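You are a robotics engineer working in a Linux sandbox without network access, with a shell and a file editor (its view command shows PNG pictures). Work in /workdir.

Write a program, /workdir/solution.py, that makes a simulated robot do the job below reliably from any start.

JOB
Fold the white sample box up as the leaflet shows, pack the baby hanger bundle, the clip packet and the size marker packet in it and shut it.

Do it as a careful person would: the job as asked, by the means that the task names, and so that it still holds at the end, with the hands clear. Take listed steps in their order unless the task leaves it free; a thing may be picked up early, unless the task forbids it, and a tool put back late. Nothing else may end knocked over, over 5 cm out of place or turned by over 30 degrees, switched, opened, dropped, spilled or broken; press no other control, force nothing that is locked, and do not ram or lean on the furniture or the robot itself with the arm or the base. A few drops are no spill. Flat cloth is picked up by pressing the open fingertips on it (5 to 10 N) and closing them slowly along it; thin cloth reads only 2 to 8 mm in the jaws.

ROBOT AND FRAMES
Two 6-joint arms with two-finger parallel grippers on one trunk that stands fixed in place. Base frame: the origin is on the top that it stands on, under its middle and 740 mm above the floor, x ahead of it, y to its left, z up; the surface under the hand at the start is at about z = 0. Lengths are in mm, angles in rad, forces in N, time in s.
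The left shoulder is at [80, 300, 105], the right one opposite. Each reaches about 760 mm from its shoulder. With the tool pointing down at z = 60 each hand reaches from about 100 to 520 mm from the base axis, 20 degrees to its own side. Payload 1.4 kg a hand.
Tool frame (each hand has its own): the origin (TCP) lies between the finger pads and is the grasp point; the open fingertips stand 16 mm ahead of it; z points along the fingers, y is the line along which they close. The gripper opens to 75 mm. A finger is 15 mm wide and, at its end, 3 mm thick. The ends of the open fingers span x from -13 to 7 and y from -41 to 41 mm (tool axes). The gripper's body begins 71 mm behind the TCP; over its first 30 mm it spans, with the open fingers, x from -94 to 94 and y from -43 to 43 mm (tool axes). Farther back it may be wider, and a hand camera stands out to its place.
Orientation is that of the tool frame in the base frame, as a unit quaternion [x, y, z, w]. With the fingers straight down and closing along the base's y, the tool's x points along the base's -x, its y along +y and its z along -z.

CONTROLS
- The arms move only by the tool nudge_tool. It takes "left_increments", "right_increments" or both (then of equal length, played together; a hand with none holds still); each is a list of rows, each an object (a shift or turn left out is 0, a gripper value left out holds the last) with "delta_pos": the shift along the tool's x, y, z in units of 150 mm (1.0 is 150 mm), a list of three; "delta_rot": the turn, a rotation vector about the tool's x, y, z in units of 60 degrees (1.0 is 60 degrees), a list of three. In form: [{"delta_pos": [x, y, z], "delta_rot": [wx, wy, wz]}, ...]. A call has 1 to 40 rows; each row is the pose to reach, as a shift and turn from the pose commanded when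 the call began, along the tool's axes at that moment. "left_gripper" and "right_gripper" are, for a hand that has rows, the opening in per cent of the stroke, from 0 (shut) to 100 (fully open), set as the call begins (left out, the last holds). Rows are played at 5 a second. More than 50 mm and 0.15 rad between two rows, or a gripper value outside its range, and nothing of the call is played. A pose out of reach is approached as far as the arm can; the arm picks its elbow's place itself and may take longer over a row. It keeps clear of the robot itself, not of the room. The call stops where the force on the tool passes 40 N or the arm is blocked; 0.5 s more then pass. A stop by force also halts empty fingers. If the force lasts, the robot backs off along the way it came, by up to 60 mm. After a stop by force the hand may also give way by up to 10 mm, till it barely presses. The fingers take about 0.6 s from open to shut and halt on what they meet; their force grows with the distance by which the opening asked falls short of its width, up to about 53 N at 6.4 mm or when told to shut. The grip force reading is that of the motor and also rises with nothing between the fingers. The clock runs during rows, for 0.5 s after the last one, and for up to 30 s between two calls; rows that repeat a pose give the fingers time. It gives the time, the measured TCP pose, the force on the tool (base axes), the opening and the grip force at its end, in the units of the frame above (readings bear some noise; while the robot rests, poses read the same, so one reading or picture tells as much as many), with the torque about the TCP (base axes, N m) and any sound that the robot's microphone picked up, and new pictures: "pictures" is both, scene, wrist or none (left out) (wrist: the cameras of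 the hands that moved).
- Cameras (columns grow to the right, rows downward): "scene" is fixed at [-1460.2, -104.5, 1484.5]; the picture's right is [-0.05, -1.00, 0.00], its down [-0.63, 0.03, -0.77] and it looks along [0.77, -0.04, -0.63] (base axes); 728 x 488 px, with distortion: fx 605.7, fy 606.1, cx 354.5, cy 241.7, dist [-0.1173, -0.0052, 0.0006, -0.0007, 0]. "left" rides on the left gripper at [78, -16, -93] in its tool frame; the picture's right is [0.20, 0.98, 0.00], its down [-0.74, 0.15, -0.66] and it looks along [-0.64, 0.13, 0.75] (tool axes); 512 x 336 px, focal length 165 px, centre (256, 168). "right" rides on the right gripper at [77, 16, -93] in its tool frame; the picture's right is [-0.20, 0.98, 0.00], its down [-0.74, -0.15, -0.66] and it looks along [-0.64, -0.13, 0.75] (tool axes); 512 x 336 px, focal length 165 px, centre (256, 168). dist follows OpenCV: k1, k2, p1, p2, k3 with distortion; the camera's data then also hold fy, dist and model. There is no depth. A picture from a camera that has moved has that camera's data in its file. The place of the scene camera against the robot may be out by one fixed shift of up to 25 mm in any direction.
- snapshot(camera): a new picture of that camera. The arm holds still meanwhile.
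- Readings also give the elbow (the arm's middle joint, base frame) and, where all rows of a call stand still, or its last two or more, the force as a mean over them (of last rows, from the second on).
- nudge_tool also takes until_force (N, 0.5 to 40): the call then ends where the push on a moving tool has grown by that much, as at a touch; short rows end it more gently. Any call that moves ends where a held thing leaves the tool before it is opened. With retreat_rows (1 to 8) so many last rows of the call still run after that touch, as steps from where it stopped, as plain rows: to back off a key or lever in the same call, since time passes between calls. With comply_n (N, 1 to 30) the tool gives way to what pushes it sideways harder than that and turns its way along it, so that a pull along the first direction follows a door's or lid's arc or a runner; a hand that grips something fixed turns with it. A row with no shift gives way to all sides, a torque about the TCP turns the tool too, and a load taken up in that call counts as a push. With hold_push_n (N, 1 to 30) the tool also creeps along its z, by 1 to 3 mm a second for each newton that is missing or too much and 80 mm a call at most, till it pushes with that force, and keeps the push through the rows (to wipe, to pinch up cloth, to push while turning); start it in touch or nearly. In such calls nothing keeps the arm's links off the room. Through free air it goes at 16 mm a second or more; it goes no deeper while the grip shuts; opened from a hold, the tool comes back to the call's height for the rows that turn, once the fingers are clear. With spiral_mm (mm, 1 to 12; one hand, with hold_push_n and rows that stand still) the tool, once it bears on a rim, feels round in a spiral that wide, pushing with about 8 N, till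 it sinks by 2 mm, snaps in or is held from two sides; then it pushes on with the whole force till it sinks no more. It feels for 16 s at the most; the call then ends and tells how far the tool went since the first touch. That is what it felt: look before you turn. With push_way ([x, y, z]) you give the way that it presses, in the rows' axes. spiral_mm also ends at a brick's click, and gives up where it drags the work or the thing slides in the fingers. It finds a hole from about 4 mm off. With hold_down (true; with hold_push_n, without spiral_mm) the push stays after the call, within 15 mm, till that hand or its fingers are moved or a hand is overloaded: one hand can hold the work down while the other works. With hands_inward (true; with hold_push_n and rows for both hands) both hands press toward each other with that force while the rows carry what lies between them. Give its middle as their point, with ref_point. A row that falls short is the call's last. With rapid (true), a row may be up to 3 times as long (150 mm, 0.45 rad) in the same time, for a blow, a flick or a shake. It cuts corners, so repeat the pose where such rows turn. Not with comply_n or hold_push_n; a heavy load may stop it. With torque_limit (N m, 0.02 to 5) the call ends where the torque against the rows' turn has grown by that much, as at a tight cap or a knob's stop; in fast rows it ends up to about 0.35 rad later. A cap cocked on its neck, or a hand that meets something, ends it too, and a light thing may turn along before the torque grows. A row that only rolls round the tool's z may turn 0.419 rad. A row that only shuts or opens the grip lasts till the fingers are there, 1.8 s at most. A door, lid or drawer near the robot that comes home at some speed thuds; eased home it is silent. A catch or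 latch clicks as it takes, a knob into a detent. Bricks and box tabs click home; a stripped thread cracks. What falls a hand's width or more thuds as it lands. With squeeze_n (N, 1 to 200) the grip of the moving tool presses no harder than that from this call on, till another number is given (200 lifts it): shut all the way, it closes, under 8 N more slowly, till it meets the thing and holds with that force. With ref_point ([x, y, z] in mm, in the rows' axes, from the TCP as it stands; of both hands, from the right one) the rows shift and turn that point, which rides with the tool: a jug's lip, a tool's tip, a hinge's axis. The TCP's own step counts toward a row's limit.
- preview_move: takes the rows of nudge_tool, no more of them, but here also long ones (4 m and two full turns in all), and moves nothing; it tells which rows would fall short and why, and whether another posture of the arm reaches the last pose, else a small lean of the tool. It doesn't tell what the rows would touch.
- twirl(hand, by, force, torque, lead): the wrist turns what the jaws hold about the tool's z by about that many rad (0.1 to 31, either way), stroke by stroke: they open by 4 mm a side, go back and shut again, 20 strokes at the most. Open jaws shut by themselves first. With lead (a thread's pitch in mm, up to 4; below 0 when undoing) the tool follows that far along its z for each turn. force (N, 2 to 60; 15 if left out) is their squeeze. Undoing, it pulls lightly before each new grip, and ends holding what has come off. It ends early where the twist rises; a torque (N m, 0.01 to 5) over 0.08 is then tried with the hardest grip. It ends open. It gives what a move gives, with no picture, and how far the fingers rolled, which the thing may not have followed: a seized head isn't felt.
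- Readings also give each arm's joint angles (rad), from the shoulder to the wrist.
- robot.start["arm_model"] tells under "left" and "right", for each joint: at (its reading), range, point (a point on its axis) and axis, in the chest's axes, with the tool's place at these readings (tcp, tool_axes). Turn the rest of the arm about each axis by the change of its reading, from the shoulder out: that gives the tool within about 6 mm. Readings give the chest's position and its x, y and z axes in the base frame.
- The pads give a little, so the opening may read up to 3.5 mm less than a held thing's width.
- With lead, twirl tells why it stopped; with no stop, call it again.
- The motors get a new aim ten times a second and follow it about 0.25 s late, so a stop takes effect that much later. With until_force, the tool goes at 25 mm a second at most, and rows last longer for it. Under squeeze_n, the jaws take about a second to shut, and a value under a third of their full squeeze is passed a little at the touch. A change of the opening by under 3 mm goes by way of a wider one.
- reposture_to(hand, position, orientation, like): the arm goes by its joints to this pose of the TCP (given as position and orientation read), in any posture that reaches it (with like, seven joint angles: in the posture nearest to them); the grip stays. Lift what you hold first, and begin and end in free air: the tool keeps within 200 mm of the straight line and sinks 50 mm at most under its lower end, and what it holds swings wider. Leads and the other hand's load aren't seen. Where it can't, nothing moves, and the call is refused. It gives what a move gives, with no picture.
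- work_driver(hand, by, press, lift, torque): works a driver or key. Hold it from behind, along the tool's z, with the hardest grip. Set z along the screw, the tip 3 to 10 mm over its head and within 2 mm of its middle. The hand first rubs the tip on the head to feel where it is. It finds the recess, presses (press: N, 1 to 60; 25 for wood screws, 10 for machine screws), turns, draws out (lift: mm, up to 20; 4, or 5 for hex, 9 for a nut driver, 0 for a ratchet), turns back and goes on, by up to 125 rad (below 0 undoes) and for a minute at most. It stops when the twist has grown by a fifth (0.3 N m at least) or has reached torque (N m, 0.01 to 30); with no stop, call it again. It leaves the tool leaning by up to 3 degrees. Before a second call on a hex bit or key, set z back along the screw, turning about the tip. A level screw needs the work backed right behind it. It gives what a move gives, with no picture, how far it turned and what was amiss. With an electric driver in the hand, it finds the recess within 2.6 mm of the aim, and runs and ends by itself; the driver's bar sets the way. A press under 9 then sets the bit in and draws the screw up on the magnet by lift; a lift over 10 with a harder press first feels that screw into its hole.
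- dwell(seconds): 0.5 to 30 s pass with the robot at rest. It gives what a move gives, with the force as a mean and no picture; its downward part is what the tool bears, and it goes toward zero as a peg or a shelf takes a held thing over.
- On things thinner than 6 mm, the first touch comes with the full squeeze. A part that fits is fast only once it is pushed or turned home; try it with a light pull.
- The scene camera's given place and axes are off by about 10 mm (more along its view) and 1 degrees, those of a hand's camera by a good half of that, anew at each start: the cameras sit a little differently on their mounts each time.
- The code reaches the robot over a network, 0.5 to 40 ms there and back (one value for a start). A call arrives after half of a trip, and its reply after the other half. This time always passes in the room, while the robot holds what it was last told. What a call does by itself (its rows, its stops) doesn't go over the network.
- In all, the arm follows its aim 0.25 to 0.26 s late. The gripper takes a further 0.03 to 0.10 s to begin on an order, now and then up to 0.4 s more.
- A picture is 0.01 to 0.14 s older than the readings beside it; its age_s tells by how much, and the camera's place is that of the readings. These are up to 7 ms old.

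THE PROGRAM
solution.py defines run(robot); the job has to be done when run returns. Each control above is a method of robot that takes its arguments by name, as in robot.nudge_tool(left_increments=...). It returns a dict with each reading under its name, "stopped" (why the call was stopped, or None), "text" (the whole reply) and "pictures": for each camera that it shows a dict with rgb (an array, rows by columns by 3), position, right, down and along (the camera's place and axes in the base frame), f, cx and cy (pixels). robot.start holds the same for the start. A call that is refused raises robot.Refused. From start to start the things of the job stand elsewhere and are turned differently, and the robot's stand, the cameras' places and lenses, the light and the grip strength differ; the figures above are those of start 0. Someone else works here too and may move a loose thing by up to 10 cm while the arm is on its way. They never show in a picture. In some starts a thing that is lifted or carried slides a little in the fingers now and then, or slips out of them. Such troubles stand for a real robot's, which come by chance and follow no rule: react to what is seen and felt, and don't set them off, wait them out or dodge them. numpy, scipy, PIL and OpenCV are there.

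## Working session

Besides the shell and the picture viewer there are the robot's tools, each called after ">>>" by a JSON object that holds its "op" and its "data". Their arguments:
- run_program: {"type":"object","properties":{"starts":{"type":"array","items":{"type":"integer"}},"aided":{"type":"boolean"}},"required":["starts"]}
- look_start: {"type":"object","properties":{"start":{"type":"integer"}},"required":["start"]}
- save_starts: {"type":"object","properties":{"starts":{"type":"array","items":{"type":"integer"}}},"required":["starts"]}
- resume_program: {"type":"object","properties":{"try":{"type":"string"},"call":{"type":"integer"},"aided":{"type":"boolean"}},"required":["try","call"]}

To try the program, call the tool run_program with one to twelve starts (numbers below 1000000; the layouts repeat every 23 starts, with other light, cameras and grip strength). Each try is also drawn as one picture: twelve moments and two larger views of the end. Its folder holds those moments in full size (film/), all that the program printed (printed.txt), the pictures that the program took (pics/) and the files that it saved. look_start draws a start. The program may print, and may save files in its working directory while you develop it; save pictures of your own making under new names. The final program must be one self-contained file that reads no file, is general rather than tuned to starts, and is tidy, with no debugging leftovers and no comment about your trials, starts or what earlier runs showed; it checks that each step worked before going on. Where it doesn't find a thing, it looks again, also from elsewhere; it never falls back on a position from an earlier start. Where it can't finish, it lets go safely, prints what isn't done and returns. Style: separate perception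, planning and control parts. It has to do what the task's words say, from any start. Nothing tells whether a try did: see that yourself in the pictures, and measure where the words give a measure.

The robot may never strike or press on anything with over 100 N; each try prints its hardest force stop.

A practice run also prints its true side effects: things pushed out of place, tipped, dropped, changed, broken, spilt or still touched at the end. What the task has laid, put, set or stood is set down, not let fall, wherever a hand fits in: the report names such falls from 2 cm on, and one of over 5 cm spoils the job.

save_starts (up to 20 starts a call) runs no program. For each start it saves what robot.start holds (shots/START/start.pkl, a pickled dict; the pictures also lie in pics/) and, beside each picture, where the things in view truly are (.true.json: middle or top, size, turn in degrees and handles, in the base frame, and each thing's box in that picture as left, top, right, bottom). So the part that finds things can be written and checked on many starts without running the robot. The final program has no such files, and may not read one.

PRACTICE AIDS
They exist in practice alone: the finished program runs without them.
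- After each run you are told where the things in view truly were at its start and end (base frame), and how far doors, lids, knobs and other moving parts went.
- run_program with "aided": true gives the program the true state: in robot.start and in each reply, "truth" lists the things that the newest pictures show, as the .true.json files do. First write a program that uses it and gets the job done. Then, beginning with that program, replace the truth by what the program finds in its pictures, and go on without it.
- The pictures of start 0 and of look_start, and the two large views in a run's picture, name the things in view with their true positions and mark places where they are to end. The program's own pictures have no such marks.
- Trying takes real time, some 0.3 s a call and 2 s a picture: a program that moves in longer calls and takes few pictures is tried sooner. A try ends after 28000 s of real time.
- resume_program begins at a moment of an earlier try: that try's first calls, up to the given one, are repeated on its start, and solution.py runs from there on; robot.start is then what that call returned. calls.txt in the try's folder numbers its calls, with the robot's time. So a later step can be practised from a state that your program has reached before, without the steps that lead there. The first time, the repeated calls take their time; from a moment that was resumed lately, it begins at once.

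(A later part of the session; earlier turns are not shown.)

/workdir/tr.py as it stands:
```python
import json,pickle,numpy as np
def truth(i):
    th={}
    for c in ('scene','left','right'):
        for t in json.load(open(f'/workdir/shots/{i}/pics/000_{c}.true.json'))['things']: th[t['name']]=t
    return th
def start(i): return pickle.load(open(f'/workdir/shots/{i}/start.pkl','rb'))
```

```bash
cd /workdir; cat src/a_geometry.py src/c_planning.py src/d_control.py
```

```text
"""Fold the white sample box, pack three things in it and shut it.

Parts: geometry (poses, arm and box models), perception, planning, control and the job.
Lengths are in mm. Angles are in degrees, except for joint angles, which are in radians.
"""
import itertools

import cv2
import numpy as np
from scipy import ndimage
from scipy.optimize import least_squares
from scipy.spatial import ConvexHull
from scipy.spatial.transform import Rotation

# ======================================================================================
# Geometry: poses
# ======================================================================================

X, Y, Z = np.eye(3)


class Failure(Exception):
    """A step could not be done."""


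def sind(angle):
    return np.sin(np.radians(angle))


def cosd(angle):
    return np.cos(np.radians(angle))


def wrap(angle):
    return (angle + 180.0) % 360.0 - 180.0


def unit(v):
    return np.asarray(v, float) / np.linalg.norm(v, axis=-1, keepdims=True)


def pose(rotation=np.eye(3), position=(0, 0, 0)):
    T = np.eye(4)
    T[:3, :3], T[:3, 3] = rotation, position
    return T


def shift(x=0.0, y=0.0, z=0.0):
    return pose(position=(x, y, z))


def turn(axis, angle, at=(0, 0, 0)):
    """The turn by an angle about an axis through a point."""
    R = cv2.Rodrigues(unit(axis) * np.radians(angle))[0]
    return pose(R, np.asarray(at, float) - R @ at)


def flat_pose(x, y, yaw):
    return shift(x, y) @ turn(Z, yaw)


def yaw_of(T):
    return np.degrees(np.arctan2(T[1, 0], T[0, 0]))


def inverse(T):
    return pose(T[:3, :3].T, -T[:3, :3].T @ T[:3, 3])


def apply(T, points):
    return np.asarray(points, float) @ T[:3, :3].T + T[:3, 3]


def rotation_vector(R):
    return Rotation.from_matrix(R).as_rotvec()


def between(A, B, share):
    step = cv2.Rodrigues(rotation_vector(A[:3, :3].T @ B[:3, :3]) * share)[0]
    return pose(A[:3, :3] @ step, A[:3, 3] * (1 - share) + B[:3, 3] * share)


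def gap(A, B):
    """Distance and angle between two poses."""
    cosine = (np.trace(A[:3, :3].T @ B[:3, :3]) - 1) / 2
    return np.linalg.norm(A[:3, 3] - B[:3, 3]), np.degrees(np.arccos(np.clip(cosine, -1, 1)))


# ======================================================================================
# Geometry: the arms
# ======================================================================================

HANDS = ('left', 'right')
ARM_BASE = {'left': np.array([60.0, 300.0, 105.0]), 'right': np.array([60.0, -300.0, 105.0])}
LINKS = np.array([[0, 0, 0], [20, 0, 0], [0, 0, 264], [-60, 0, 245], [0, 0, 74.3], [0, 0, 0]])
JOINT_AXES = np.array([Z, Y, Y, Y, -X, Z])
WRIST_TO_TCP = np.array([45.0, 0.0, 165.6])
JOINT_LOW = np.array([-2.58, -1.535, 0.45, -1.535, -1.535, -2.059])
JOINT_HIGH = np.array([2.58, 2.059, 3.054, 1.535, 1.535, 2.059])
JOINT_STIFFNESS = np.array([80.0, 80.0, 80.0, 10.0, 10.0, 10.0])
MAX_GIVE = 82.0
STROKE = 75.0
FINGERTIP = np.array([-6.0, 0.0, 16.0])
DOWN = pose(np.diag([-1.0, 1.0, -1.0]))


def chain(hand, q):
    """The points and axes of the joints and the pose of the tool, for one or many postures."""
    q = np.asarray(q)
    R, p = np.broadcast_to(np.eye(3), q.shape[:-1] + (3, 3)), ARM_BASE[hand]
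    points, axes = [], []
    for k, (link, axis) in enumerate(zip(LINKS, JOINT_AXES)):
        p = p + R @ link
        points.append(p)
        axes.append(R @ axis)
        cross, angle = np.cross(np.eye(3), axis), q[..., k, None, None]
        R = R @ (np.eye(3) + np.sin(angle) * cross + (1 - np.cos(angle)) * (cross @ cross))
    tool = np.zeros(q.shape[:-1] + (4, 4))
    tool[..., :3, :3], tool[..., :3, 3], tool[..., 3, 3] = R, p + R @ WRIST_TO_TCP, 1.0
    return np.stack(points, -2), np.stack(axes, -2), tool


def tool_pose(hand, q):
    return chain(hand, q)[2]


def joints_for(hand, poses):
    """Joint angles for a tool pose or an array of them; NaN where it is out of reach."""
    poses = np.asarray(poses)
    x_axis, z_axis = poses[..., :3, 0], poses[..., :3, 2]
    wrist = poses[..., :3, 3] - poses[..., :3, :3] @ WRIST_TO_TCP - ARM_BASE[hand]
    swing = np.arctan2(wrist[..., 1], wrist[..., 0])
    c, s = np.cos(swing), np.sin(swing)
    sideways = np.arcsin(np.clip(c * z_axis[..., 1] - s * z_axis[..., 0], -1, 1))
    pitch = np.arctan2(c * z_axis[..., 0] + s * z_axis[..., 1], z_axis[..., 2])
    pitch = (pitch + np.pi / 4) % (2 * np.pi) - np.pi / 4
    unrolled = np.stack([c * np.cos(pitch), s * np.cos(pitch), -np.sin(pitch)], -1)
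    roll = np.arctan2((x_axis * np.cross(z_axis, unrolled)).sum(-1), (x_axis * unrolled).sum(-1))
    upper, fore, last = LINKS[2, 2], np.linalg.norm(LINKS[3]), LINKS[4, 2]
    out = np.hypot(wrist[..., 0], wrist[..., 1]) - LINKS[1, 0] - last * np.sin(pitch)
    up = wrist[..., 2] - last * np.cos(pitch)
    cosine = (out ** 2 + up ** 2 - upper ** 2 - fore ** 2) / (2 * upper * fore)
    bend = np.where(np.abs(cosine) <= 1, np.arccos(np.clip(cosine, -1, 1)), np.nan)
    shoulder = np.arctan2(out, up) - np.arctan2(fore * np.sin(bend), upper + fore * np.cos(bend))
    elbow = bend + np.arctan2(-LINKS[3, 0], LINKS[3, 2])
    return np.stack([swing, shoulder, elbow, pitch - shoulder - elbow, sideways, roll], -1)


def joint_margin(q):
    """Degrees left to the nearest joint limit."""
    return np.nan_to_num(np.degrees(np.minimum(q - JOINT_LOW, JOINT_HIGH - q).min(-1)), nan=-90.0)


def joint_give(hand, q, push):
    """How far the soft joints must be overdriven for a push: a force and the tool point where it acts."""
    points, axes, tool = chain(hand, q)
    torques = (np.cross((apply(tool, push[1]) - points) / 1000.0, push[0]) * axes).sum(1)
    give = torques / JOINT_STIFFNESS
    return give * min(1.0, MAX_GIVE / max(gap(tool, tool_pose(hand, q + give))[0], 1.0))


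# ======================================================================================
# Geometry: the box
# ======================================================================================
# Box frame: origin under the middle of the floor, x to its right, y toward the lid.
# Crease frame of a panel: x along its crease, y into the panel, z out of its inner face.

CARD = 3.0


class Panel:
    """A panel of the blank, given by its crease and its outline as the blank lies flat."""

    def __init__(self, parent, crease, outward, outline):
        outward = np.array([*outward, 0.0])
        self.parent = parent
        self.flat = pose(np.stack([np.cross(outward, Z), outward, Z], 1), (*crease, CARD / 2))
        corners = np.c_[np.array(outline, float), np.full(len(outline), CARD / 2)]
        self.outline = apply(inverse(self.flat), corners)
        self.length = self.outline[:, 1].max()


def symmetric(right_half):
    return right_half + [(-x, y) for x, y in reversed(right_half)]


def make_panels():
    panels = {
        'floor': Panel(None, (0, 0), (0, 1), symmetric([(111.5, -91.5), (111.5, 91.5)])),
        'front wall': Panel('floor', (0, -91.5), (0, -1), symmetric([(111.8, -91.5), (111.8, -149.7)])),
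        'wall top': Panel('front wall', (0, -149.7), (0, -1), symmetric([(109.2, -149.7), (109.2, -156.5)])),
        'inner wall': Panel('wall top', (0, -156.5), (0, -1), symmetric([(109.2, -156.5), (106.3, -212.8)])),
        'back wall': Panel('floor', (0, 91.5), (0, 1), symmetric([(111.5, 91.5), (111.5, 149.6)])),
        'lid': Panel('back wall', (0, 149.6), (0, 1), symmetric([(107.3, 149.6), (107.3, 323.0)])),
        'tuck': Panel('lid', (0, 323.0), (0, 1), symmetric([(102.5, 323.0), (90.8, 373.1)])),
    }
    side = [(111.5, -88.2), (169.9, -88.2), (169.9, 88.2), (111.5, 88.2)]
    ear = [(114.3, 88.2), (168.0, 88.2), (168.0, 128.3), (158.0, 148.4), (114.3, 148.4)]
    wing = [(107.1, 155.9), (121.2, 159.5), (135.8, 173.5), (157.4, 211.2), (157.4, 297.1), (107.1, 317.0)]
    for name, s in (('left', -1), ('right', 1)):
        panels[f'{name} side'] = Panel('floor', (s * 111.5, 0), (s, 0), [(s * x, y) for x, y in side])
        panels[f'{name} lid wing'] = Panel('lid', (s * 107.1, 254.0), (s, 0), [(s * x, y) for x, y in wing])
        for end, e in (('front', -1), ('back', 1)):
            panels[f'{name} {end} ear'] = Panel(f'{name} side', (s * 141.0, e * 88.2), (0, e),
                                                [(s * x, e * y) for x, y in ear])
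    return panels


PANELS = make_panels()
CREASES = [name for name in PANELS if name != 'floor']
STEPS = {name: inverse(PANELS[p.parent].flat) @ p.flat for name, p in PANELS.items() if p.parent}


class Box:
    """Where the box lies and how far each crease is folded."""

    def __init__(self, place, angles=None):
        self.place = place
        self.angles = {name: 0.0 for name in CREASES} | dict(angles or {})

    def folded(self, angles):
        return Box(self.place, self.angles | angles)

    def moved(self, place):
        return Box(place, self.angles)

    def crease(self, name):
        """The crease frame that a panel would have if it were not folded."""
        return self.panel(PANELS[name].parent) @ STEPS[name]

    def panel(self, name, angle=None):
        if name == 'floor':
            return self.place @ PANELS[name].flat
        return self.crease(name) @ turn(X, self.angles[name] if angle is None else angle)

    def panels(self):
        frames = {'floor': self.panel('floor')}
        for name in CREASES:
            frames[name] = frames[PANELS[name].parent] @ STEPS[name] @ turn(X, self.angles[name])
        return frames


# ======================================================================================
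# Planning: clearance and free paths
# ======================================================================================

LEAFLET_SIZE = (420.0, 193.0, 265.0)
LEAFLET_LEAN = 21.0
# Spheres (x, y, z, radius) round the gripper and round one finger, in tool axes.
BODY_SPHERES = np.array([(x, y, -88, 19) for x in (-76, -45, -14) for y in (-25, 25)]
                        + [(x, y, -77, 7) for x in (-88, -66, -44, -22, 0) for y in (-37, 37)]
                        + [(-45, 0, -115, 35), (-45, 0, -145, 35), (30, 0, -108, 20), (58, 0, -104, 20)], float)
CAMERA_SPHERE = {'left': (80, -16, -100, 24), 'right': (80, 16, -100, 24)}
FINGER_SPHERES = np.array([(2, 3, -15, 4), (-16, 3, -15, 4), (-34, 3, -15, 4), (-2, 8, -40, 8), (-28, 8, -40, 8),
                           (-54, 8, -40, 8), (-5, 12, -60, 12), (-38, 12, -60, 12), (-72, 12, -60, 12)], float)
POLE_SPHERES = np.array([(0, 0, 10, 55), (0, 0, 60, 40)] + [(-0.3 * z, 0, z, 32) for z in range(100, 600, 40)], float)
BASE_RADIUS = 42.0


def arm_spheres(hand, q, opening):
    """Centres and radii of spheres that cover an arm from its shoulder to near its fingertips."""
    points, axes, tool = chain(hand, q)
    fingers = FINGER_SPHERES + (0, opening / 2, 0, 0)
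    on_tool = np.vstack([fingers, fingers * (1, -1, 1, 1), BODY_SPHERES, CAMERA_SPHERE[hand]])
    centres = [on_tool[:, :3] @ np.swapaxes(tool[..., :3, :3], -1, -2) + tool[..., None, :3, 3]]
    radii = [on_tool[:, 3]]
    shoulder, elbow, pitch, wrist = (points[..., k, None, :] for k in range(1, 5))
    forearm = elbow + 0.057 * (pitch - elbow) - 0.231 * np.cross(axes[..., 2, None, :], pitch - elbow)
    motor = wrist + 66 * axes[..., 4, None, :]
    for start, end, shares, radius in ((wrist, motor, (0, 0.5, 1), 38), (motor, pitch, (0.5, 1), 38),
                                       (pitch, forearm, (0.2, 0.4, 0.6, 0.8, 1), 34),
                                       (elbow, shoulder, (0, 0.2, 0.4, 0.6, 0.8), 38)):
        shares = np.array(shares, float)[:, None]
        centres.append(start * (1 - shares) + end * shares)
        radii.append(np.full(len(shares), radius))
    return np.concatenate(centres, -2), np.concatenate(radii)


def segment_distance(points, start, end):
    way = end - start
    share = np.clip(((points - start) * way).sum(-1) / (way * way).sum(-1), 0, 1)
    return np.linalg.norm(points - start - share[..., None] * way, axis=-1)


def self_clearance(hand, q):
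    """How far the hand stays outside the zone that the robot keeps free round its upper arm and base."""
    points, _, tool = chain(hand, q)
    marks = np.array([(*CAMERA_SPHERE[hand][:3], 72, 92), (-94, 0, -88, 124, 135), (0, 0, -88, 104, 115),
                      (0, 40, 0, 80, 92), (0, -40, 0, 80, 92)], float)
    places = marks[:, :3] @ np.swapaxes(tool[..., :3, :3], -1, -2) + tool[..., None, :3, 3]
    to_arm = segment_distance(places, points[..., None, 1, :], points[..., None, 2, :]) - marks[:, 3]
    to_base = segment_distance(places, ARM_BASE[hand] - 150 * Z, ARM_BASE[hand]) - marks[:, 4]
    return np.minimum(np.minimum(to_arm, to_base).min(-1), 3 * (156 - np.degrees(q[..., 2])))


def base_spheres(hand):
    return np.array([(*ARM_BASE[hand][:2], z, BASE_RADIUS) for z in (20, 60, 110)])


def block_distance(points, frame, low, high):
    local = (points - frame[:3, 3]) @ frame[:3, :3]
    outside = np.maximum(low - local, local - high)
    return np.linalg.norm(np.maximum(outside, 0), axis=-1) + np.minimum(outside.max(-1), 0)


def sphere_distance(points, spheres):
    return (np.linalg.norm(points[..., None, :] - spheres[:, :3], axis=-1) - spheres[:, 3]).min(-1)


def leaflet_distance(points, leaflet):
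    local = (points - leaflet[:3, 3]) @ leaflet[:3, :3]
    width, depth, height = LEAFLET_SIZE
    face = -(local[..., 1] + depth / 2) * cosd(LEAFLET_LEAN) + local[..., 2] * sind(LEAFLET_LEAN)
    outside = np.stack([np.abs(local[..., 0]) - width / 2, np.maximum(face, local[..., 1] - depth / 2),
                        local[..., 2] - height], -1)
    return np.linalg.norm(np.maximum(outside, 0), axis=-1) + np.minimum(outside.max(-1), 0)


def box_distance(points, box, ignore=()):
    nearest = np.full(points.shape[:-1], 1e3)
    for name, frame in box.panels().items():
        if name not in ignore:
            outline = PANELS[name].outline
            nearest = np.minimum(nearest, block_distance(points, frame, outline.min(0) - Z * CARD / 2,
                                                         outline.max(0) + Z * CARD / 2))
    return nearest


class World:
    """What is known of the things on the table."""

    def __init__(self):
        self.box = None
        self.leaflet = None
        self.items = {}

    def clearance(self, hand, q, opening, box=None, ignore=(), other=None):
        """The least distance of an arm to all else, for one or many postures."""
        centres, radii = arm_spheres(hand, np.nan_to_num(q), opening)
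        fixed = np.vstack([POLE_SPHERES, base_spheres(other_hand(hand))] + ([] if other is None else [other]))
        distance = np.minimum(centres[..., 2], sphere_distance(centres, fixed))
        if self.leaflet is not None:
            distance = np.minimum(distance, leaflet_distance(centres, self.leaflet))
        if box is not None:
            distance = np.minimum(distance, box_distance(centres, box, ignore))
        return np.minimum((distance - radii).min(-1), self_clearance(hand, np.nan_to_num(q)))

    def tip_clearance(self, hand, q, opening, box):
        tool = tool_pose(hand, q)
        tips = np.array([FINGERTIP + (0, side * (opening / 2 + 1.5), 0) for side in (-1, 1)] + [FINGERTIP])
        tips = tips @ np.swapaxes(tool[..., :3, :3], -1, -2) + tool[..., None, :3, 3]
        distance = tips[..., 2] if box is None else np.minimum(tips[..., 2], box_distance(tips, box))
        if self.leaflet is not None:
            distance = np.minimum(distance, leaflet_distance(tips, self.leaflet))
        return distance.min(-1)


def other_hand(hand):
    return HANDS[hand == 'left']


def joint_line(hand, postures, shift_a_row=36.0, turn_a_row=7.0):
    """Rows along straight lines in joint space."""
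    rows = []
    for a, b in zip(postures, postures[1:]):
        tools = tool_pose(hand, np.linspace(a, b, 7))
        steps = np.array([gap(A, B) for A, B in zip(tools, tools[1:])]).max(0) * 6
        count = int(max(steps[0] / shift_a_row, steps[1] / turn_a_row, np.degrees(np.abs(b - a).max()) / 9)) + 1
        rows += list(np.linspace(a, b, count + 1)[1:])
    return np.array(rows)


def free_path(world, hand, start, goal, opening, other, extra=None):
    """Rows of a joint path that keeps clear of everything; extra gives further clearances."""
    def room(q):
        values = np.minimum(world.clearance(hand, q, opening, world.box, other=other),
                            world.tip_clearance(hand, q, opening, world.box) - 5)
        return values if extra is None else np.minimum(values, extra(q))

    def leg_ok(a, b):
        count = int(np.degrees(np.abs(b - a)) @ (0.8, 0.8, 0.6, 0.4, 0.3, 0.2)) // 2 + 3
        q = np.linspace(a, b, count)
        values = room(q)
        travelled = np.linspace(0, 1, count) * count
        needed = np.minimum(np.minimum(values[0] - 2 + travelled, values[-1] - 2 + travelled[::-1]), 18)
        return (values >= needed).all()

    def length(*postures):
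        return sum(np.abs(b - a) @ (1, 1, 1, 0.6, 0.5, 0.3) for a, b in zip(postures, postures[1:]))

    if leg_ok(start, goal):
        return joint_line(hand, [start, goal])
    random = np.random.default_rng(0)
    spread = np.array([0.25, 0.35, 0.35, 0.4, 0.4, 0.4])
    shares = random.choice([0, 0.5, 1], (400, 1))
    vias = start * (1 - shares) + goal * shares + (0, -0.2, -0.1, 0, 0, 0) + spread * random.normal(size=(400, 6))
    vias = np.clip(vias, JOINT_LOW + 0.08, JOINT_HIGH - 0.08)
    vias = sorted(vias[room(vias) > 20], key=lambda via: length(start, via, goal))
    from_start, to_goal = [], []
    for via in vias[:150]:
        first, second = leg_ok(start, via), leg_ok(via, goal)
        if first and second:
            return joint_line(hand, [start, via, goal])
        from_start += [via] * int(first)
        to_goal += [via] * int(second)
    for a, b in sorted(itertools.product(from_start[:25], to_goal[:25]), key=lambda ab: length(start, *ab, goal))[:150]:
        if leg_ok(a, b):
            return joint_line(hand, [start, a, b, goal])
    raise Failure(f'no free path for the {hand} arm')


# ======================================================================================
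# Control
# ======================================================================================

FRICTION_BAND = np.radians([0.35, 0.9, 0.95, 0.85, 0.75, 0.75])
ROW_SHIFT, ROW_TURN, ROWS_A_SECOND, ROWS_A_CALL = 45.0, 8.0, 5, 40


class Arm:
    """One arm, commanded in true poses: joint offsets, friction and give are made up for."""

    def __init__(self, hand):
        self.hand = hand
        self.offsets = np.zeros(6)
        self.lead = np.zeros(6)
        self.give = np.zeros(6)
        self.read = self.goal = self.command = None
        self.opening = self.force = None

    def update(self, reply):
        hand = self.hand
        read = pose(Rotation.from_quat(reply[hand + '_orientation']).as_matrix(), reply[hand + '_position'])
        self.read = joints_for(hand, read)
        self.opening = reply[hand + '_grip_width']
        self.force = np.array(reply[hand + '_ft_force'])
        if self.command is None:
            self.restart()

    def restart(self):
        """Take the present pose as the commanded one."""
        self.goal, self.command = self.read.copy(), tool_pose(self.hand, self.read)
        self.lead, self.give = np.zeros(6), np.zeros(6)

    @property
    def joints(self):
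        return self.read + self.offsets

    @property
    def tool(self):
        return tool_pose(self.hand, self.joints)

    @property
    def aim(self):
        return tool_pose(self.hand, self.goal + self.offsets)

    def line(self, poses, speed=120.0, spin=35.0):
        """Joint angles, one set a row, along straight lines through the poses."""
        rows, last = [], self.aim
        for T in poses:
            distance, angle = gap(last, T)
            count = max(1, int(np.ceil(ROWS_A_SECOND * max(distance / speed, angle / spin) - 1e-6)))
            rows += [between(last, T, (k + 1) / count) for k in range(count)]
            last = T
        path = joints_for(self.hand, rows)
        if np.isnan(path).any():
            raise Failure(f'the {self.hand} hand cannot reach where it is needed')
        return list(path)

    def commands(self, path, push):
        """Commanded poses for a joint path; push is the force (and its tool point) at its end."""
        rows, give = [], self.give
        for k, q in enumerate(path):
            wanted = np.zeros(6)
            if push is not None:
                wanted = joint_give(self.hand, q, push)
            share = min(1.0, (k + 1) / min(3, len(path)))
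            self.give = wanted * share + give * (1 - share)
            self.lead = np.clip(self.lead + 3 * (q - self.offsets - self.goal), -FRICTION_BAND, FRICTION_BAND)
            self.goal = q - self.offsets
            T = tool_pose(self.hand, np.clip(self.goal + self.lead + self.give, JOINT_LOW, JOINT_HIGH))
            last = rows[-1] if rows else self.command
            distance, angle = gap(last, T)
            count = int(max(distance / ROW_SHIFT, angle / ROW_TURN)) + 1
            rows += [between(last, T, (i + 1) / count) for i in range(count)]
        return rows


class Rig:
    """Both arms and the cameras."""

    def __init__(self, robot):
        self.robot = robot
        self.arms = {hand: Arm(hand) for hand in HANDS}
        self.take(robot.start if 'left_position' in robot.start else robot.dwell(seconds=0.5))

    def take(self, reply):
        self.reply = reply
        for arm in self.arms.values():
            arm.update(reply)
        return reply

    def play(self, hand, path, opening=None, push=None, hold=0, pictures=None, **options):
        """Run one arm along a joint path. Gives the reason if it was stopped."""
        arm = self.arms[hand]
        rows = arm.commands(path, push)
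        rows += rows[-1:] * hold
        if opening is not None:
            options[hand + '_gripper'] = float(np.clip(100 * opening / STROKE, 0, 100))
        for first in range(0, len(rows), ROWS_A_CALL):
            part = rows[first:first + ROWS_A_CALL]
            steps = [inverse(arm.command) @ T for T in part]
            options[hand + '_increments'] = [
                {'delta_pos': (T[:3, 3] / 150).tolist(),
                 'delta_rot': (np.degrees(rotation_vector(T[:3, :3])) / 60).tolist()} for T in steps]
            if pictures and first + ROWS_A_CALL >= len(rows):
                options['pictures'] = pictures
            reply = self.take(self.robot.nudge_tool(**options))
            stopped = reply['stopped'] or next((reply[key] for key in reply if 'out of reach' in key), None)
            if stopped:
                arm.restart()
                return stopped
            arm.command = part[-1]
        return None

    def move(self, hand, poses, speed=120.0, spin=35.0, **options):
        poses = [poses] if isinstance(poses, np.ndarray) else poses
        return self.play(hand, self.arms[hand].line(poses, speed, spin), **options)

    def grip(self, hand, opening, hold=2, **options):
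        arm = self.arms[hand]
        return self.play(hand, [arm.goal + arm.offsets], opening, hold=hold, **options)
```

```bash
cd /workdir; cat exp/dbg.py exp/lib.py exp/x9.py
```

```text
import pickle
np.set_printoptions(suppress=True,precision=1,linewidth=200)
DQ={12:{'right':[-0.2,-1.4,2.2,-2.6,-0.9,2.9],'left':[0]*6}}
def I(v): return '['+' '.join(str(int(round(x))) for x in v)+']'
def NM(t): return t['name'].replace('white sample box','').replace('lid flap','tuck').strip() or 'box'
class Dbg(Rig):
    th={};log=[];n=0
    def take(s,r):
        if r.get('truth'): s.th={NM(t):t for t in r['truth']}|({} if 0 else {k:v for k,v in s.th.items() if k not in [NM(t) for t in r['truth']]})
        s.n+=1
        for l in r.get('text','').split('\n'):
            if 'sound' in l or 'heard' in l or 'click' in l: print('  SOUND',l[:150])
        if r.get('stopped'):
            print('  STOP',r['stopped'][:90]);s.stops=s.__dict__.get('stops',0)+1
            if s.stops>s.__dict__.get('maxstops',0): Rig.take(s,r);s.tell('stop',s.__dict__.get('lasth','right'));raise Failure('stop')
        for k in r:
            if 'out of reach' in k: print('  SHORT',r[k][:120]);raise Failure('short')
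        return Rig.take(s,r)
    def calib(s,k=12):
        for h in HANDS: s.arms[h].offsets=np.radians(DQ[k][h])
    def snap(s,cam):
        r=s.robot.snapshot(camera=cam);s.n+=1
        if r.get('truth'): s.th=s.th|{NM(t):t for t in r['truth']}
        return r['pictures'][cam]
    def box(s,**kw):
        b=s.th['box'];return Box(flat_pose(*b['centre'][:2],b['yaw']),{n:t['now'] for n,t in s.th.items() if 'now' in t}|kw)
    def tell(s,tag,h='right',F=None):
        a=s.arms[h];T=a.tool;b=s.th['box'];Bi=inverse(s.box().place if F is None else F);R=Bi[:3,:3]
        ang=' '.join(''.join(w[0] for w in n.split())+f"={t['now']:.0f}" for n,t in s.th.items() if 'now' in t and abs(t['now']-s.__dict__.setdefault('shown',{}).get(n,0))>1.0)
        s.shown.update({n:t['now'] for n,t in s.th.items() if 'now' in t and abs(t['now']-s.shown.get(n,0))>1.0})
        bs=f"{I(b['centre'])}{b['yaw']:.0f}"+(f" t{b['tilt']}" if b['tilt'] else '')
        print(f"{s.n} {tag} tip{I(apply(Bi@T,FINGERTIP))} e{I(R@(T[:3,3]-a.aim[:3,3]))}{gap(T,a.aim)[1]:.0f}d F{I(R@a.force)} M{I(100*R@s.reply[h+'_moment'])} g{a.opening:.0f} {bs if bs!=s.__dict__.get('bs') else ''} {ang}");s.bs=bs
        s.log.append(dict(tag=tag,h=h,q=a.joints,qc=joints_for(h,a.command)+a.offsets,goal=a.goal+a.offsets,F=a.force,M=s.reply[h+'_moment'],th=s.th,g=a.opening));pickle.dump(s.log,open('log.pkl','wb'))
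    def wait(s,t): s.take(s.robot.dwell(seconds=t))
    def resync(s,h):
        for d in (1,-1,1,-1):
            r=s.robot.nudge_tool(**{h+'_increments':[{'delta_pos':[0,0,-d*12/150],'delta_rot':[0,0,0]}]},until_force=0.5);s.n+=1;Rig.take(s,r)
            if r['stopped']: break
        s.arms[h].restart()
    def play(s,h,*a,**k): s.lasth=h;return Rig.play(s,h,*a,**k)
def run(robot):
    try: main(robot)
    except Failure as e: print('FAIL',e)
class Style:
    def __init__(s,along,lean,flip): s.along,s.lean,s.flip=along,lean,flip
    def __repr__(s): return f'(s{s.along} l{s.lean} f{s.flip})'
    def tool(s,frame,y,z,tilt=0,opening=0):
        """inner fingertip's pad at (y,z) of a crease frame, tool tilted inward"""
        return frame@shift(s.along,y,z)@turn(X,tilt)@shift(y=opening/2)@turn(Y,s.lean)@turn(Z,180*s.flip)@DOWN@shift(*-FINGERTIP)
    def inner(s,opening): return FINGERTIP+(0,(1 if s.flip else -1)*opening/2,0)
    def holding(s,crease,angle,r,lead=0): return s.tool(crease@turn(X,angle-90),-1.5,r,lead,3)
class Job(Dbg):
    def setup(s,k=12,prev=None,at=-1):
        if prev: s.th={NM(t):t for t in pickle.load(open(f'/workdir/runs/{prev}/log.pkl','rb'))[at]['th'].values()}|s.th
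        s.calib(k);s.snap('scene');s.w=World();s.see()
        if 'leaflet' in s.th: L=s.th['leaflet'];s.w.leaflet=flat_pose(*L['centre'][:2],L['yaw'])
    def see(s): s.w.box=s.box();return s.w.box
    def other(s,h):
        o=s.arms[other_hand(h)];c,r=arm_spheres(o.hand,o.joints,o.opening);return np.c_[c,r]
    def rate(s,h,keys,other=True):
        q=joints_for(h,[k[0] for k in keys]);m=joint_margin(q).min()
        if m<0: return 1000-m,m,-99,-99
        o=s.other(h) if other else None
        c=np.array([s.w.clearance(h,qq,k[1],k[2],k[3] if len(k)>3 else (),o) for qq,k in zip(q,keys)])
        qc=np.array([qq-s.arms[h].offsets+(joint_give(h,qq,k[4]) if len(k)>4 else 0) for qq,k in zip(q,keys)])
        m=joint_margin(qc);own=self_clearance(h,qc)
        cost=sum((np.maximum(0,1-v/w)**2+5*(v<0)).sum() for v,w in ((m-1,12),(own,20),(c,20)))
        s.detail=f'm{I(m)} c{I(c)} own{I(own)}';return cost,m.min(),c.min(),own.min()
    def choose(s,h,styles,keys,other=True,pen=lambda st:abs(st.lean)*.01+abs(st.along)*.002):
        R=[(s.rate(h,keys(st),other),st) for st in styles];r,st=min(R,key=lambda a:a[0][0]+pen(a[1]))
        print('  choose',h,st,'cost %.1f margin %.0f clear %.0f own %.0f'%r)
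        if r[0]>4:
            for r2,s2 in sorted(R,key=lambda a:a[0][0])[:s.__dict__.get('nshow',1)]: s.detail='';s.rate(h,keys(s2),other);print('    ',s2,s.detail)
        return st
    def travel(s,h,T,opening=None,**kw):
        a=s.arms[h];q=joints_for(h,T) if T.ndim==2 else T
        if np.abs(a.read-a.goal).max()>np.radians(2.5): print('  resync',np.degrees(a.read-a.goal));a.restart()
        s.play(h,list(free_path(s.w,h,a.goal+a.offsets,q,max(a.opening,opening or 0),s.other(h))),opening,**kw)
    def lift_flap(s,h,name,st,C,L,inset=9,tops=(66,55,55,55,55),creep=0,S=13):
        A=s.arms[h];tip=st.inner;P=(-Z*22,tip(L))
        s.travel(h,shift(z=18)@st.tool(C,-inset,1.5,-3,75),75,squeeze_n=200)
        s.move(h,st.tool(C,-inset,1.5,-3,75),speed=50)
        for k,top in enumerate(tops):
            t0=-3 if k==0 else 1
            s.grip(h,75,push=(-Z*22,tip(75)),hold=0)
            s.move(h,st.tool(C,0,1.5,t0,L if k==0 else L*.85),opening=0,push=P,squeeze_n=S,hold=6);s.tell('pinch',h);w=A.opening+2
            t=t0
            while t<top and w>15:
                t=min(top,t+(35 if k==0 else 14));s.move(h,st.tool(C,0,1.5,t,w),spin=25,push=P);s.tell('roll',h);w=A.opening+2
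            if w<=15: return t
            if creep: s.wait(creep);s.tell('creep',h)
            s.grip(h,75,squeeze_n=200,hold=2)
            s.move(h,[st.tool(C,-inset+1,5,top-10,75),st.tool(C,-inset+1,5,20,75),st.tool(C,-inset+1,5,1,75),st.tool(C,-inset+1,1.5,1,75)],spin=35);s.tell('unroll',h)
        raise Failure('lift')
    def pin(s,h,points,force=20):
        b=s.w.box;base=ARM_BASE[h]
        def T(o):
            p=apply(b.place,(*o[0],3));a=np.degrees(np.arctan2(p[1]-base[1],p[0]-base[0]))
            return shift(*p)@turn(Z,a)@turn(Y,-o[1])@turn(Z,o[2])@DOWN@shift(*-FINGERTIP)
        o=s.choose(h,list(itertools.product(points,(0,15,30,45),(0,))),lambda o:[(T(o),0,b),(shift(z=30)@T(o),0,b)],pen=lambda o:o[1]*.005+points.index(o[0])*.05)
        s.travel(h,shift(z=30)@T(o),0,squeeze_n=200);s.move(h,T(o),speed=50);s.grip(h,0,push=(-Z*force,FINGERTIP),hold=1);s.tell('pin',h)
    def fold_flap(s,h,name,over,alongs=(-55,-30,0,30,55),r=24,hold=4):
        b=s.see();C=b.crease(name);L=PANELS[name].length;ig=[name]
        keys=lambda st:[(shift(z=18)@st.tool(C,-9,1.5,-3,75),75,b,ig),(st.tool(C,-9,1.5,-3,75),75,b,ig,(-Z*22,st.inner(75))),(st.tool(C,0,1.5,66,L),L,b,ig,(-Z*22,st.inner(L))),(st.holding(C,72,r),30,b,ig),(st.holding(C,over,r,4),3,b.folded({name:over}),ig),(st.holding(C,80,L+25),20,b,ig)]
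        st=s.choose(h,[Style(a,l,f) for a in alongs for l in (-30,-15,0,15,30) for f in (0,1)],keys)
        s.lift_flap(h,name,st,C,L)
        s.move(h,st.tool(C,0,1.5,32,3),spin=25,push=(-Z*15,FINGERTIP),hold=1);s.tell('deep',h)
        s.move(h,st.tool(C,0,1.5,-12,3),spin=35,push=(-Z*5,FINGERTIP));s.tell('back',h)
        C=s.see().crease(name)
        s.grip(h,30,squeeze_n=200,hold=1);s.move(h,st.holding(C,73,r),speed=60);s.tell('up',h);s.grip(h,0,hold=3);s.tell('regrip',h)
        s.move(h,[st.holding(C,t,r,4*(t-73)/(over-73)) for t in np.linspace(73,over,6)[1:]],spin=25,hold=hold,push=(-Z*3,FINGERTIP));s.tell('over',h)
        rest=.69*over-14
        s.move(h,[st.holding(C,t,r) for t in np.linspace(over,rest,4)[1:]],spin=35);s.tell('rest',h)
        return st,C,rest
    def carry(s,h,place,speed=70):
        A=s.arms[h];b=s.see();G=inverse(b.place)@A.aim
        s.move(h,[between(b.place,place,k/4)@G for k in range(1,5)],speed=speed,spin=20,hold=1);s.tell('carried',h)
    def let_go(s,h,by=55,opening=20):
        s.grip(h,opening,hold=1);s.move(h,s.arms[h].aim@shift(z=-by));s.tell('out',h);s.see()
def uv(u,v,yaw): return turn(Z,-43)@flat_pose(u,v,yaw+43)
def fold_ear(s,h,name,now=0,hold=10):
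    b=s.see();C=b.crease(name);up=np.sign(C[2,0]);ig=[name,PANELS[name].parent]
    def T(o,ang,depth=30,lead=0):
        st=Style(up*(27-depth),o[0]*up,o[1]);T0=st.holding(C,ang,30,lead)
        return T0 if T0[:3,0]@b.panel(name,ang)[:3,1]<0 else st.holding(C,ang,46,lead)
    keys=lambda o:[(T(o,o[2],-20),40+o[2],b,ig),(T(o,o[2]),40+o[2],b,ig),(T(o,(o[2]+o[3])/2),3,b,ig),(T(o,o[3]+3),3,b,ig),(T(o,.63*o[3]-10,-20),20,b,ig)]
    o=s.choose(h,list(itertools.product((75,90,105),(0,1),(now,now+18,now+35),(135,125,115,100,85))),keys,pen=lambda o:abs(o[0]-90)*.02+(o[2]-now)*.01+(135-o[3])*.03)
    op=min(75,35+o[2]-now)
    s.travel(h,T(o,o[2],-20),op);s.move(h,T(o,o[2]),speed=60);s.tell('at',h);s.grip(h,0,hold=3);s.tell('grip',h)
    s.move(h,[T(o,a) for a in np.linspace(o[2],o[3]+3,8)[1:]],spin=35,hold=hold);s.tell('over',h)
    rest=.63*o[3]-10
    s.move(h,[T(o,a) for a in np.linspace(o[3],rest,4)[1:]],spin=35);s.grip(h,20,hold=1);s.move(h,T(o,rest,-20));s.tell('out',h);s.see()
    return rest
Job.fold_ear=fold_ear

def prebend(s,h):
    b=s.see();C=b.crease('inner wall');L=56;ig=['inner wall','wall top'];A=s.arms[h]
    keys=lambda st:[(shift(z=18)@st.tool(C,-6,1.5,-3,75),75,b,ig),(st.tool(C,-6,1.5,-3,75),75,b,ig,(-Z*22,st.inner(75)))]+[(st.tool(C,0,1.5,t,L),L,b,ig,(-Z*22,st.inner(L))) for t in (35,45,55,62)]+[(st.holding(C,92,58),30,b,ig)]
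    st=s.choose(h,[Style(a,l,f) for a in range(-40,41,10) for l in (-10,0,10) for f in (0,1)],keys)
    t=s.lift_flap(h,'inner wall',st,C,L,6,(62,62,55,55,55),8)
    s.move(h,st.tool(C,0,1.5,28,3),spin=25,push=(-Z*15,FINGERTIP),hold=15);s.tell('deep',h)
    s.move(h,st.tool(C,0,1.5,-4,3),spin=35,push=(-Z*5,FINGERTIP));s.tell('back',h)
    s.grip(h,70,squeeze_n=200,hold=1);s.move(h,st.holding(C,92,58));s.tell('out',h)
def front_wall(s,h,r=24):
    b=s.see();ig=['inner wall','wall top','front wall'];A=s.arms[h]
    def held(st,c1,a,r=r):
        c2=(a-c1)*.35;bb=b.folded({'front wall':c1,'wall top':c2});return st.holding(bb.crease('inner wall'),a-c1-c2,r)
    plan=((20,108),(45,120),(65,130),(85,140))
    keys=lambda st:[(held(st,0,92,58),50,b,ig),(held(st,0,86),50,b,ig)]+[(held(st,c,a),3,b,ig) for c,a in plan]+[(held(st,42,98,62),20,b,ig)]
    st=s.choose(h,[Style(a,l,f) for a in range(-40,41,10) for l in (-10,0,10) for f in (0,1)],keys)
    s.travel(h,held(st,0,92,58),75);s.move(h,held(st,0,86),speed=60);s.tell('at',h);s.grip(h,0,hold=3);s.tell('grip',h)
    for c,a in plan:
        s.move(h,held(st,c,a),speed=50,spin=25,push=(b.place[:3,1]*c/22-Z*2,FINGERTIP));s.tell('up',h)
    s.wait(5);s.tell('held',h)
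    s.move(h,[held(st,62,118),held(st,42,98)],speed=50);s.tell('rest',h);s.grip(h,20,hold=1);s.move(h,held(st,42,98,62));s.tell('out',h)
    return st
Job.prebend=prebend
def roll_over(s,h,d=38,op=50):
    b=s.see();C=b.crease('front wall');A=s.arms[h];ig=['inner wall','wall top','front wall']
    def at(c1,a,off=1.5):
        c2=max(0,a-c1-60)*.6;P=b.folded({'front wall':c1,'wall top':c2,'inner wall':a-c1-c2}).panel('inner wall');return apply(inverse(C)@P,(0,d,-off)),P[:3,2]
    def T(st,c1,a,off=1.5):
        p,n=at(c1,a,off);return st.tool(C,p[1]+3*max(0,sind(a)),p[2],0,op)
    c0=b.angles['front wall'];a0=c0+b.angles['wall top']+b.angles['inner wall']
    plan=[(70,a0+30),(86,150),(88,180),(88,205),(88,225),(88,240)]
    keys=lambda st:[(shift(z=35)@T(st,c0,a0,18),op,b,ig),(T(st,c0,a0,18),op,b,ig)]+[(T(st,*p),op,b,ig) for p in plan]
    st=s.choose(h,[Style(a,l,f) for a in (0,) for l in (-10,0,10) for f in (0,1)],keys)
    s.travel(h,T(st,c0,a0,18),op);s.tell('at',h)
    for c1,a in plan:
        n=at(c1,a)[1];F=n*(5 if a<140 else 11 if a<170 else 13)
        s.move(h,T(st,c1,a),speed=50,push=(F,st.inner(op)),hold=1);s.tell('push',h)
    s.move(h,st.tool(C,-8.5,24,0,10),speed=25,opening=0,push=(-Z*5,FINGERTIP),hold=4);s.tell('pinch',h)
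    s.grip(h,30);s.tell('open',h);s.move(h,shift(z=60)@A.aim);s.tell('out',h)
Job.front_wall=front_wall;Job.roll_over=roll_over
def main(robot):
    g=Job(robot);g.setup(prev='027_start12');h='right';A=g.arms[h];g.resync(h);b=g.see()
    g.roll_over(h);g.snap('right');g.tell('end')
```

View /workdir/runs/028_start12/film.png

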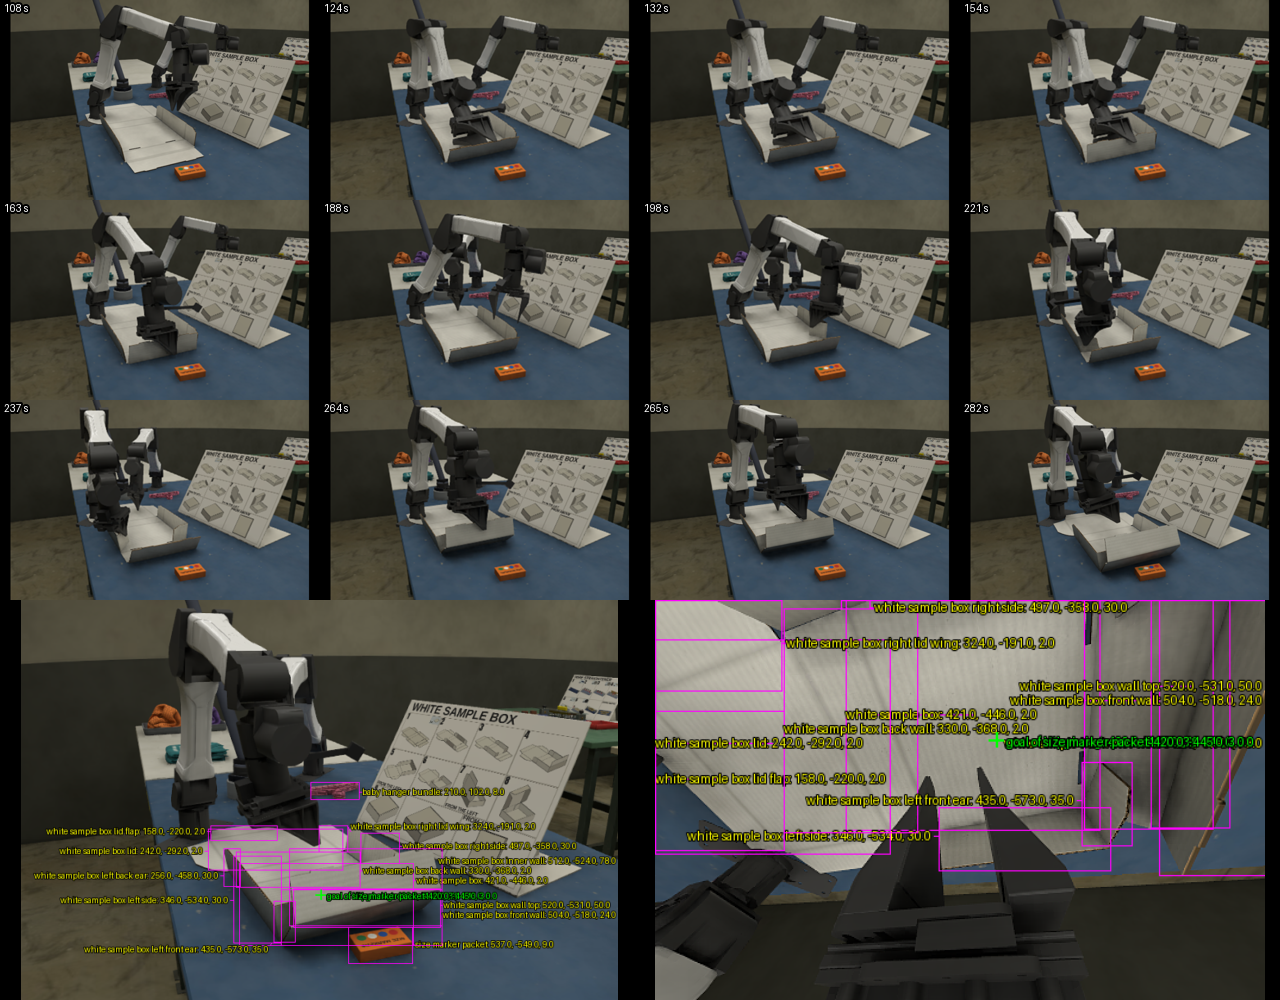

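```bash
cd /workdir; cat runs/028_start12/printed.txt; cat runs/027_start12/printed.txt; ls runs/028_start12/film; cat x.sh; cat exp/fake.py
```

```text
  choose right (s0 l10 f0) cost 6.9 margin -2 clear 16 own 140
     (s0 l10 f0) m[-2 7 13 17 21 23 23 23] c[58 58 53 53 37 24 16 17] own[140 162 170 166 165 163 162 165]
4 at tip[-3 -182 77] e[-2 0 -6]0d F[-1 -1 1] M[-4 3 -5] g50 [323 -380 2]48 iw=58 fw=40 lfe=75 rfe=75 rs=78 ls=79
5 push tip[-2 -97 78] e[-2 20 -15]6d F[-1 -7 3] M[1 1 7] g50  iw=75 wt=3 fw=77 lfe=86 rfe=86 ls=75
6 push tip[-4 -62 64] e[-4 26 -23]8d F[-1 -8 5] M[9 -3 5] g50 [322 -380 2]48 iw=80 wt=4 fw=92 lfe=103 rfe=99 rs=77
7 push tip[-5 -65 61] e[-5 14 -6]3d F[-2 -3 15] M[38 6 5] g50  iw=83 ls=77
8 push tip[-6 -67 59] e[-6 13 8]3d F[-3 6 23] M[70 24 15] g51  iw=85
9 push tip[-9 -66 63] e[6 -34 25]10d F[-1 8 18] M[45 15 5] g50 [376 -406 2]49 iw=87 ls=78 rs=78
10 push tip[-11 -65 68] e[8 -72 36]19d F[0 7 7] M[22 -3 9] g50 [414 -435 2]50 iw=88 rfe=98
11 pinch tip[-6 -29 54] e[9 -55 28]15d F[0 -7 10] M[-21 3 -2] g0 [421 -446 2]49 iw=90 wt=8 lfe=104 rfe=102 ls=81 rs=81
12 open tip[-5 -13 50] e[10 -39 24]11d F[0 -3 6] M[-20 4 -5] g30  iw=91
13 out tip[-14 30 82] e[2 0 -4]2d F[-1 0 -2] M[-6 -8 -3] g30  iw=62 lfe=81 fw=52 wt=0
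14 end tip[-14 30 82] e[2 0 -4]2d F[-1 0 -2] M[-6 -8 -3] g30  
  choose right (s-20 l0 f0) cost 0.7 margin 10 clear 8 own 18
9 pinch tip[20 -185 -1] e[0 -1 -3]1d F[-1 -1 18] M[31 12 4] g58 [320 -382 2]48 rs=84 ls=80 rbe=-1
10 roll tip[21 -175 14] e[1 6 -4]2d F[0 -5 11] M[42 11 18] g57  iw=22 wt=13
11 roll tip[21 -165 24] e[0 5 -5]1d F[-1 4 13] M[27 6 0] g52 [319 -382 2]48 iw=55 wt=9
12 creep tip[20 -165 25] e[0 4 -4]1d F[-2 3 12] M[25 -2 1] g51 [320 -382 2]48 iw=57 wt=7
14 unroll tip[21 -191 4] e[1 -3 1]1d F[-1 4 0] M[-4 4 -2] g75  iw=30 wt=-1
16 pinch tip[22 -178 0] e[2 0 -3]1d F[-1 -2 20] M[54 -4 6] g54 [321 -382 2]48 wt=1
17 roll tip[22 -176 5] e[2 6 -5]1d F[0 -3 18] M[42 7 17] g51 [320 -382 2]48 iw=43
18 roll tip[21 -174 11] e[1 6 -5]1d F[0 -3 13] M[33 -2 15] g47 [319 -381 2]48 iw=54 wt=4
19 roll tip[21 -169 15] e[1 5 -4]1d F[0 -2 10] M[29 5 -2] g46  iw=66 wt=6
20 roll tip[21 -165 21] e[1 5 -2]1d F[-2 5 15] M[31 3 -2] g46  iw=81
21 roll tip[20 -162 21] e[1 5 -3]1d F[-2 4 14] M[22 8 -4] g45 [320 -381 2]48 iw=87
22 creep tip[20 -161 22] e[1 4 -2]0d F[-2 3 12] M[22 5 6] g45 [321 -382 2]48 iw=88
24 unroll tip[19 -191 4] e[2 -6 1]2d F[-1 5 1] M[-2 6 -3] g75 [324 -382 2]48 iw=46 wt=0
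26 pinch tip[20 -174 0] e[3 2 -3]1d F[0 -1 19] M[30 7 0] g44  
27 roll tip[20 -162 2] e[2 11 -7]3d F[0 0 17] M[19 -10 3] g23  iw=77 wt=4
28 roll tip[19 -151 0] e[2 10 -9]3d F[1 -3 11] M[11 -3 5] g2 [325 -383 2]48 iw=110 wt=7
29 deep tip[19 -151 0] e[2 1 -4]1d F[-1 -4 9] M[5 -16 27] g3  iw=112
30 back tip[19 -158 3] e[1 -5 1]1d F[0 4 4] M[0 1 -4] g3  iw=85 wt=2
32 out tip[15 -152 55] e[-2 0 -4]1d F[1 -4 0] M[-8 -8 3] g70 [322 -380 2]48 iw=63
  choose left ((50, 240), 15, 0) cost 0.0 margin 25 clear 24 own 160
36 pin tip[51 250 7] e[1 9 4]2d F[3 4 24] M[10 -2 2] g0  
  choose right (90, 1, 35, 135) cost 3.5 margin 2 clear 8 own 114
38 at tip[89 -127 34] e[0 -1 4]1d F[1 -1 2] M[1 -1 -5] g70 [322 -381 2]48 rfe=3 rs=81 bw=-1
39 grip tip[86 -129 34] e[0 -4 4]2d F[1 1 1] M[3 6 -6] g2 [324 -380 2]48 rfe=35 rs=85 bw=0
40 over tip[82 -54 34] e[-1 -2 3]1d F[3 -8 4] M[58 -15 -8] g2  rfe=138 rs=87
43 out tip[73 -103 84] e[-1 -4 2]1d F[-6 5 -2] M[-4 -3 9] g20  rfe=75 rs=85
  choose right (90, 1, 0, 100) cost 0.2 margin 8 clear 29 own 99
45 at tip[-116 -118 30] e[0 0 2]0d F[-1 0 2] M[3 7 9] g35  
46 grip tip[-113 -120 29] e[3 -1 1]1d F[-1 -1 6] M[5 2 6] g2  ls=79
47 over tip[-84 -81 33] e[3 0 1]1d F[0 -4 3] M[-14 -2 -12] g2  lfe=102
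50 out tip[-97 -108 76] e[4 -2 -5]1d F[0 0 -3] M[-7 -1 -8] g20  lfe=54
  choose right (90, 0, 71.0, 135) cost 0.0 margin 14 clear 17 own 143
52 at tip[-75 -100 36] e[-1 3 0]0d F[-1 0 1] M[5 5 7] g53  
53 grip tip[-74 -101 35] e[-1 2 -1]0d F[-2 1 4] M[8 18 7] g2  lfe=70 bw=-1
54 over tip[-87 -56 33] e[-1 -2 0]0d F[-1 -7 2] M[23 10 3] g2  lfe=138 bw=-0
57 out tip[-81 -102 82] e[1 -2 -3]1d F[1 -1 -4] M[-2 6 -5] g20  lfe=75
58 ears tip[-81 -102 82] e[1 -2 -3]1d F[1 -1 -4] M[-2 6 -5] g20  
  choose right (s0 l0 f0) cost 0.0 margin 12 clear 17 own 24
60 at tip[1 -157 31] e[1 1 2]0d F[-1 8 -2] M[-5 2 -2] g75  
61 grip tip[0 -158 33] e[0 -1 4]1d F[0 8 -1] M[-2 20 -5] g2  iw=81 wt=4 fw=1
62 up tip[1 -145 45] e[1 -2 -5]0d F[2 -8 0] M[2 -2 13] g2 [324 -380 5]48 t2 iw=94 wt=6 fw=6 bw=2
63 up tip[2 -134 75] e[2 -9 5]2d F[1 -9 1] M[-2 5 26] g2 [323 -379 20]48 t8 iw=98 wt=7 fw=10 l=6
64 up tip[2 -119 96] e[2 -15 15]4d F[0 -10 4] M[-17 9 44] g2 [322 -378 28]48 t11 iw=95 fw=22 l=9
65 up tip[1 -74 79] e[1 3 -2]1d F[1 -4 3] M[-12 11 7] g2 [324 -380 2]48 iw=54 wt=2 l=0 fw=84 rfe=88 lfe=88 rs=78 bw=-0
66 held tip[1 -74 79] e[1 3 -2]1d F[0 -6 4] M[-10 3 13] g2  
67 rest tip[0 -137 71] e[0 -2 0]1d F[0 5 -2] M[-7 3 -3] g2  iw=59 fw=39 rfe=75 lfe=75
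69 out tip[2 -132 105] e[2 -3 -3]1d F[0 -1 -3] M[-8 0 -1] g20  
70 end tip[2 -132 105] e[2 -3 -3]1d F[0 -1 -3] M[-8 0 -1] g20  
00_108s.png
01_124s.png
02_132s.png
03_154s.png
04_163s.png
05_188s.png
06_198s.png
07_221s.png
08_237s.png
09_264s.png
10_265s.png
11_282s.png
#!/bin/bash
./mk.sh src/a_geometry.py src/c_planning.py src/d_control.py exp/dbg.py exp/lib.py exp/$1.py
# kinematic stand-in robot for dry runs (no physics)
import sys,copy;sys.path.insert(0,'/workdir')
import solution as S,numpy as np
from tr import *
from scipy.spatial.transform import Rotation as R
class Fake:
    class Refused(Exception): pass
    def __init__(s,i):
        s.start=dict(start(i));s.start['truth']=list(truth(i).values());s.r={k:v for k,v in s.start.items() if k!='pictures'};s.r['stopped']=None;s.r['text']='';s.t=0
    def snapshot(s,camera): return dict(s.r,pictures=s.start['pictures'])
    def dwell(s,seconds): return s.r
    def nudge_tool(s,**a):
        for h in S.HANDS:
            if h+'_increments' in a:
                T0=S.pose(R.from_quat(s.r[h+'_orientation']).as_matrix(),s.r[h+'_position']);L=T0;s.t+=len(a[h+'_increments'])*.2+.5
                for w in a[h+'_increments']:
                    T=T0@S.pose(R.from_rotvec(np.array(w['delta_rot'])*np.pi/3).as_matrix(),np.array(w['delta_pos'])*150);d,an=S.gap(L,T);assert d<50 and an<8.59,(d,an);L=T
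                s.r[h+'_position']=T[:3,3];s.r[h+'_orientation']=R.from_matrix(T[:3,:3]).as_quat()
                if h+'_gripper' in a: s.r[h+'_grip_width']=a[h+'_gripper']*.75
        return dict(s.r)
def from_log(run,k):
    L=pickle.load(open(f'/workdir/runs/{run}/log.pkl','rb'));f=Fake(int(run.split('start')[1]));l=L[k]
    th=[dict(t,name=t['name']) for t in l['th'].values()];f.start['truth']=f.r['truth']=th
    for h in S.HANDS:
        ll=[x for x in L[:k%len(L)+1] if x['h']==h]
        if ll:
            T=S.tool_pose(h,ll[-1]['q']-np.radians(S.DQ[12][h]))
            for d in (f.r,f.start): d[h+'_position']=T[:3,3];d[h+'_orientation']=R.from_matrix(T[:3,:3]).as_quat();d[h+'_grip_width']=ll[-1]['g']
    return f
if __name__=='__main__':
    import os,time;f=Fake(int(sys.argv[1])) if sys.argv[1].isdigit() else from_log(sys.argv[1],int(sys.argv[2]));os.chdir('/workdir/v');S.Dbg.tell=lambda *a,**k:0;t=time.time();S.run(f);print('sim',f.t,'cpu',time.time()-t)
```

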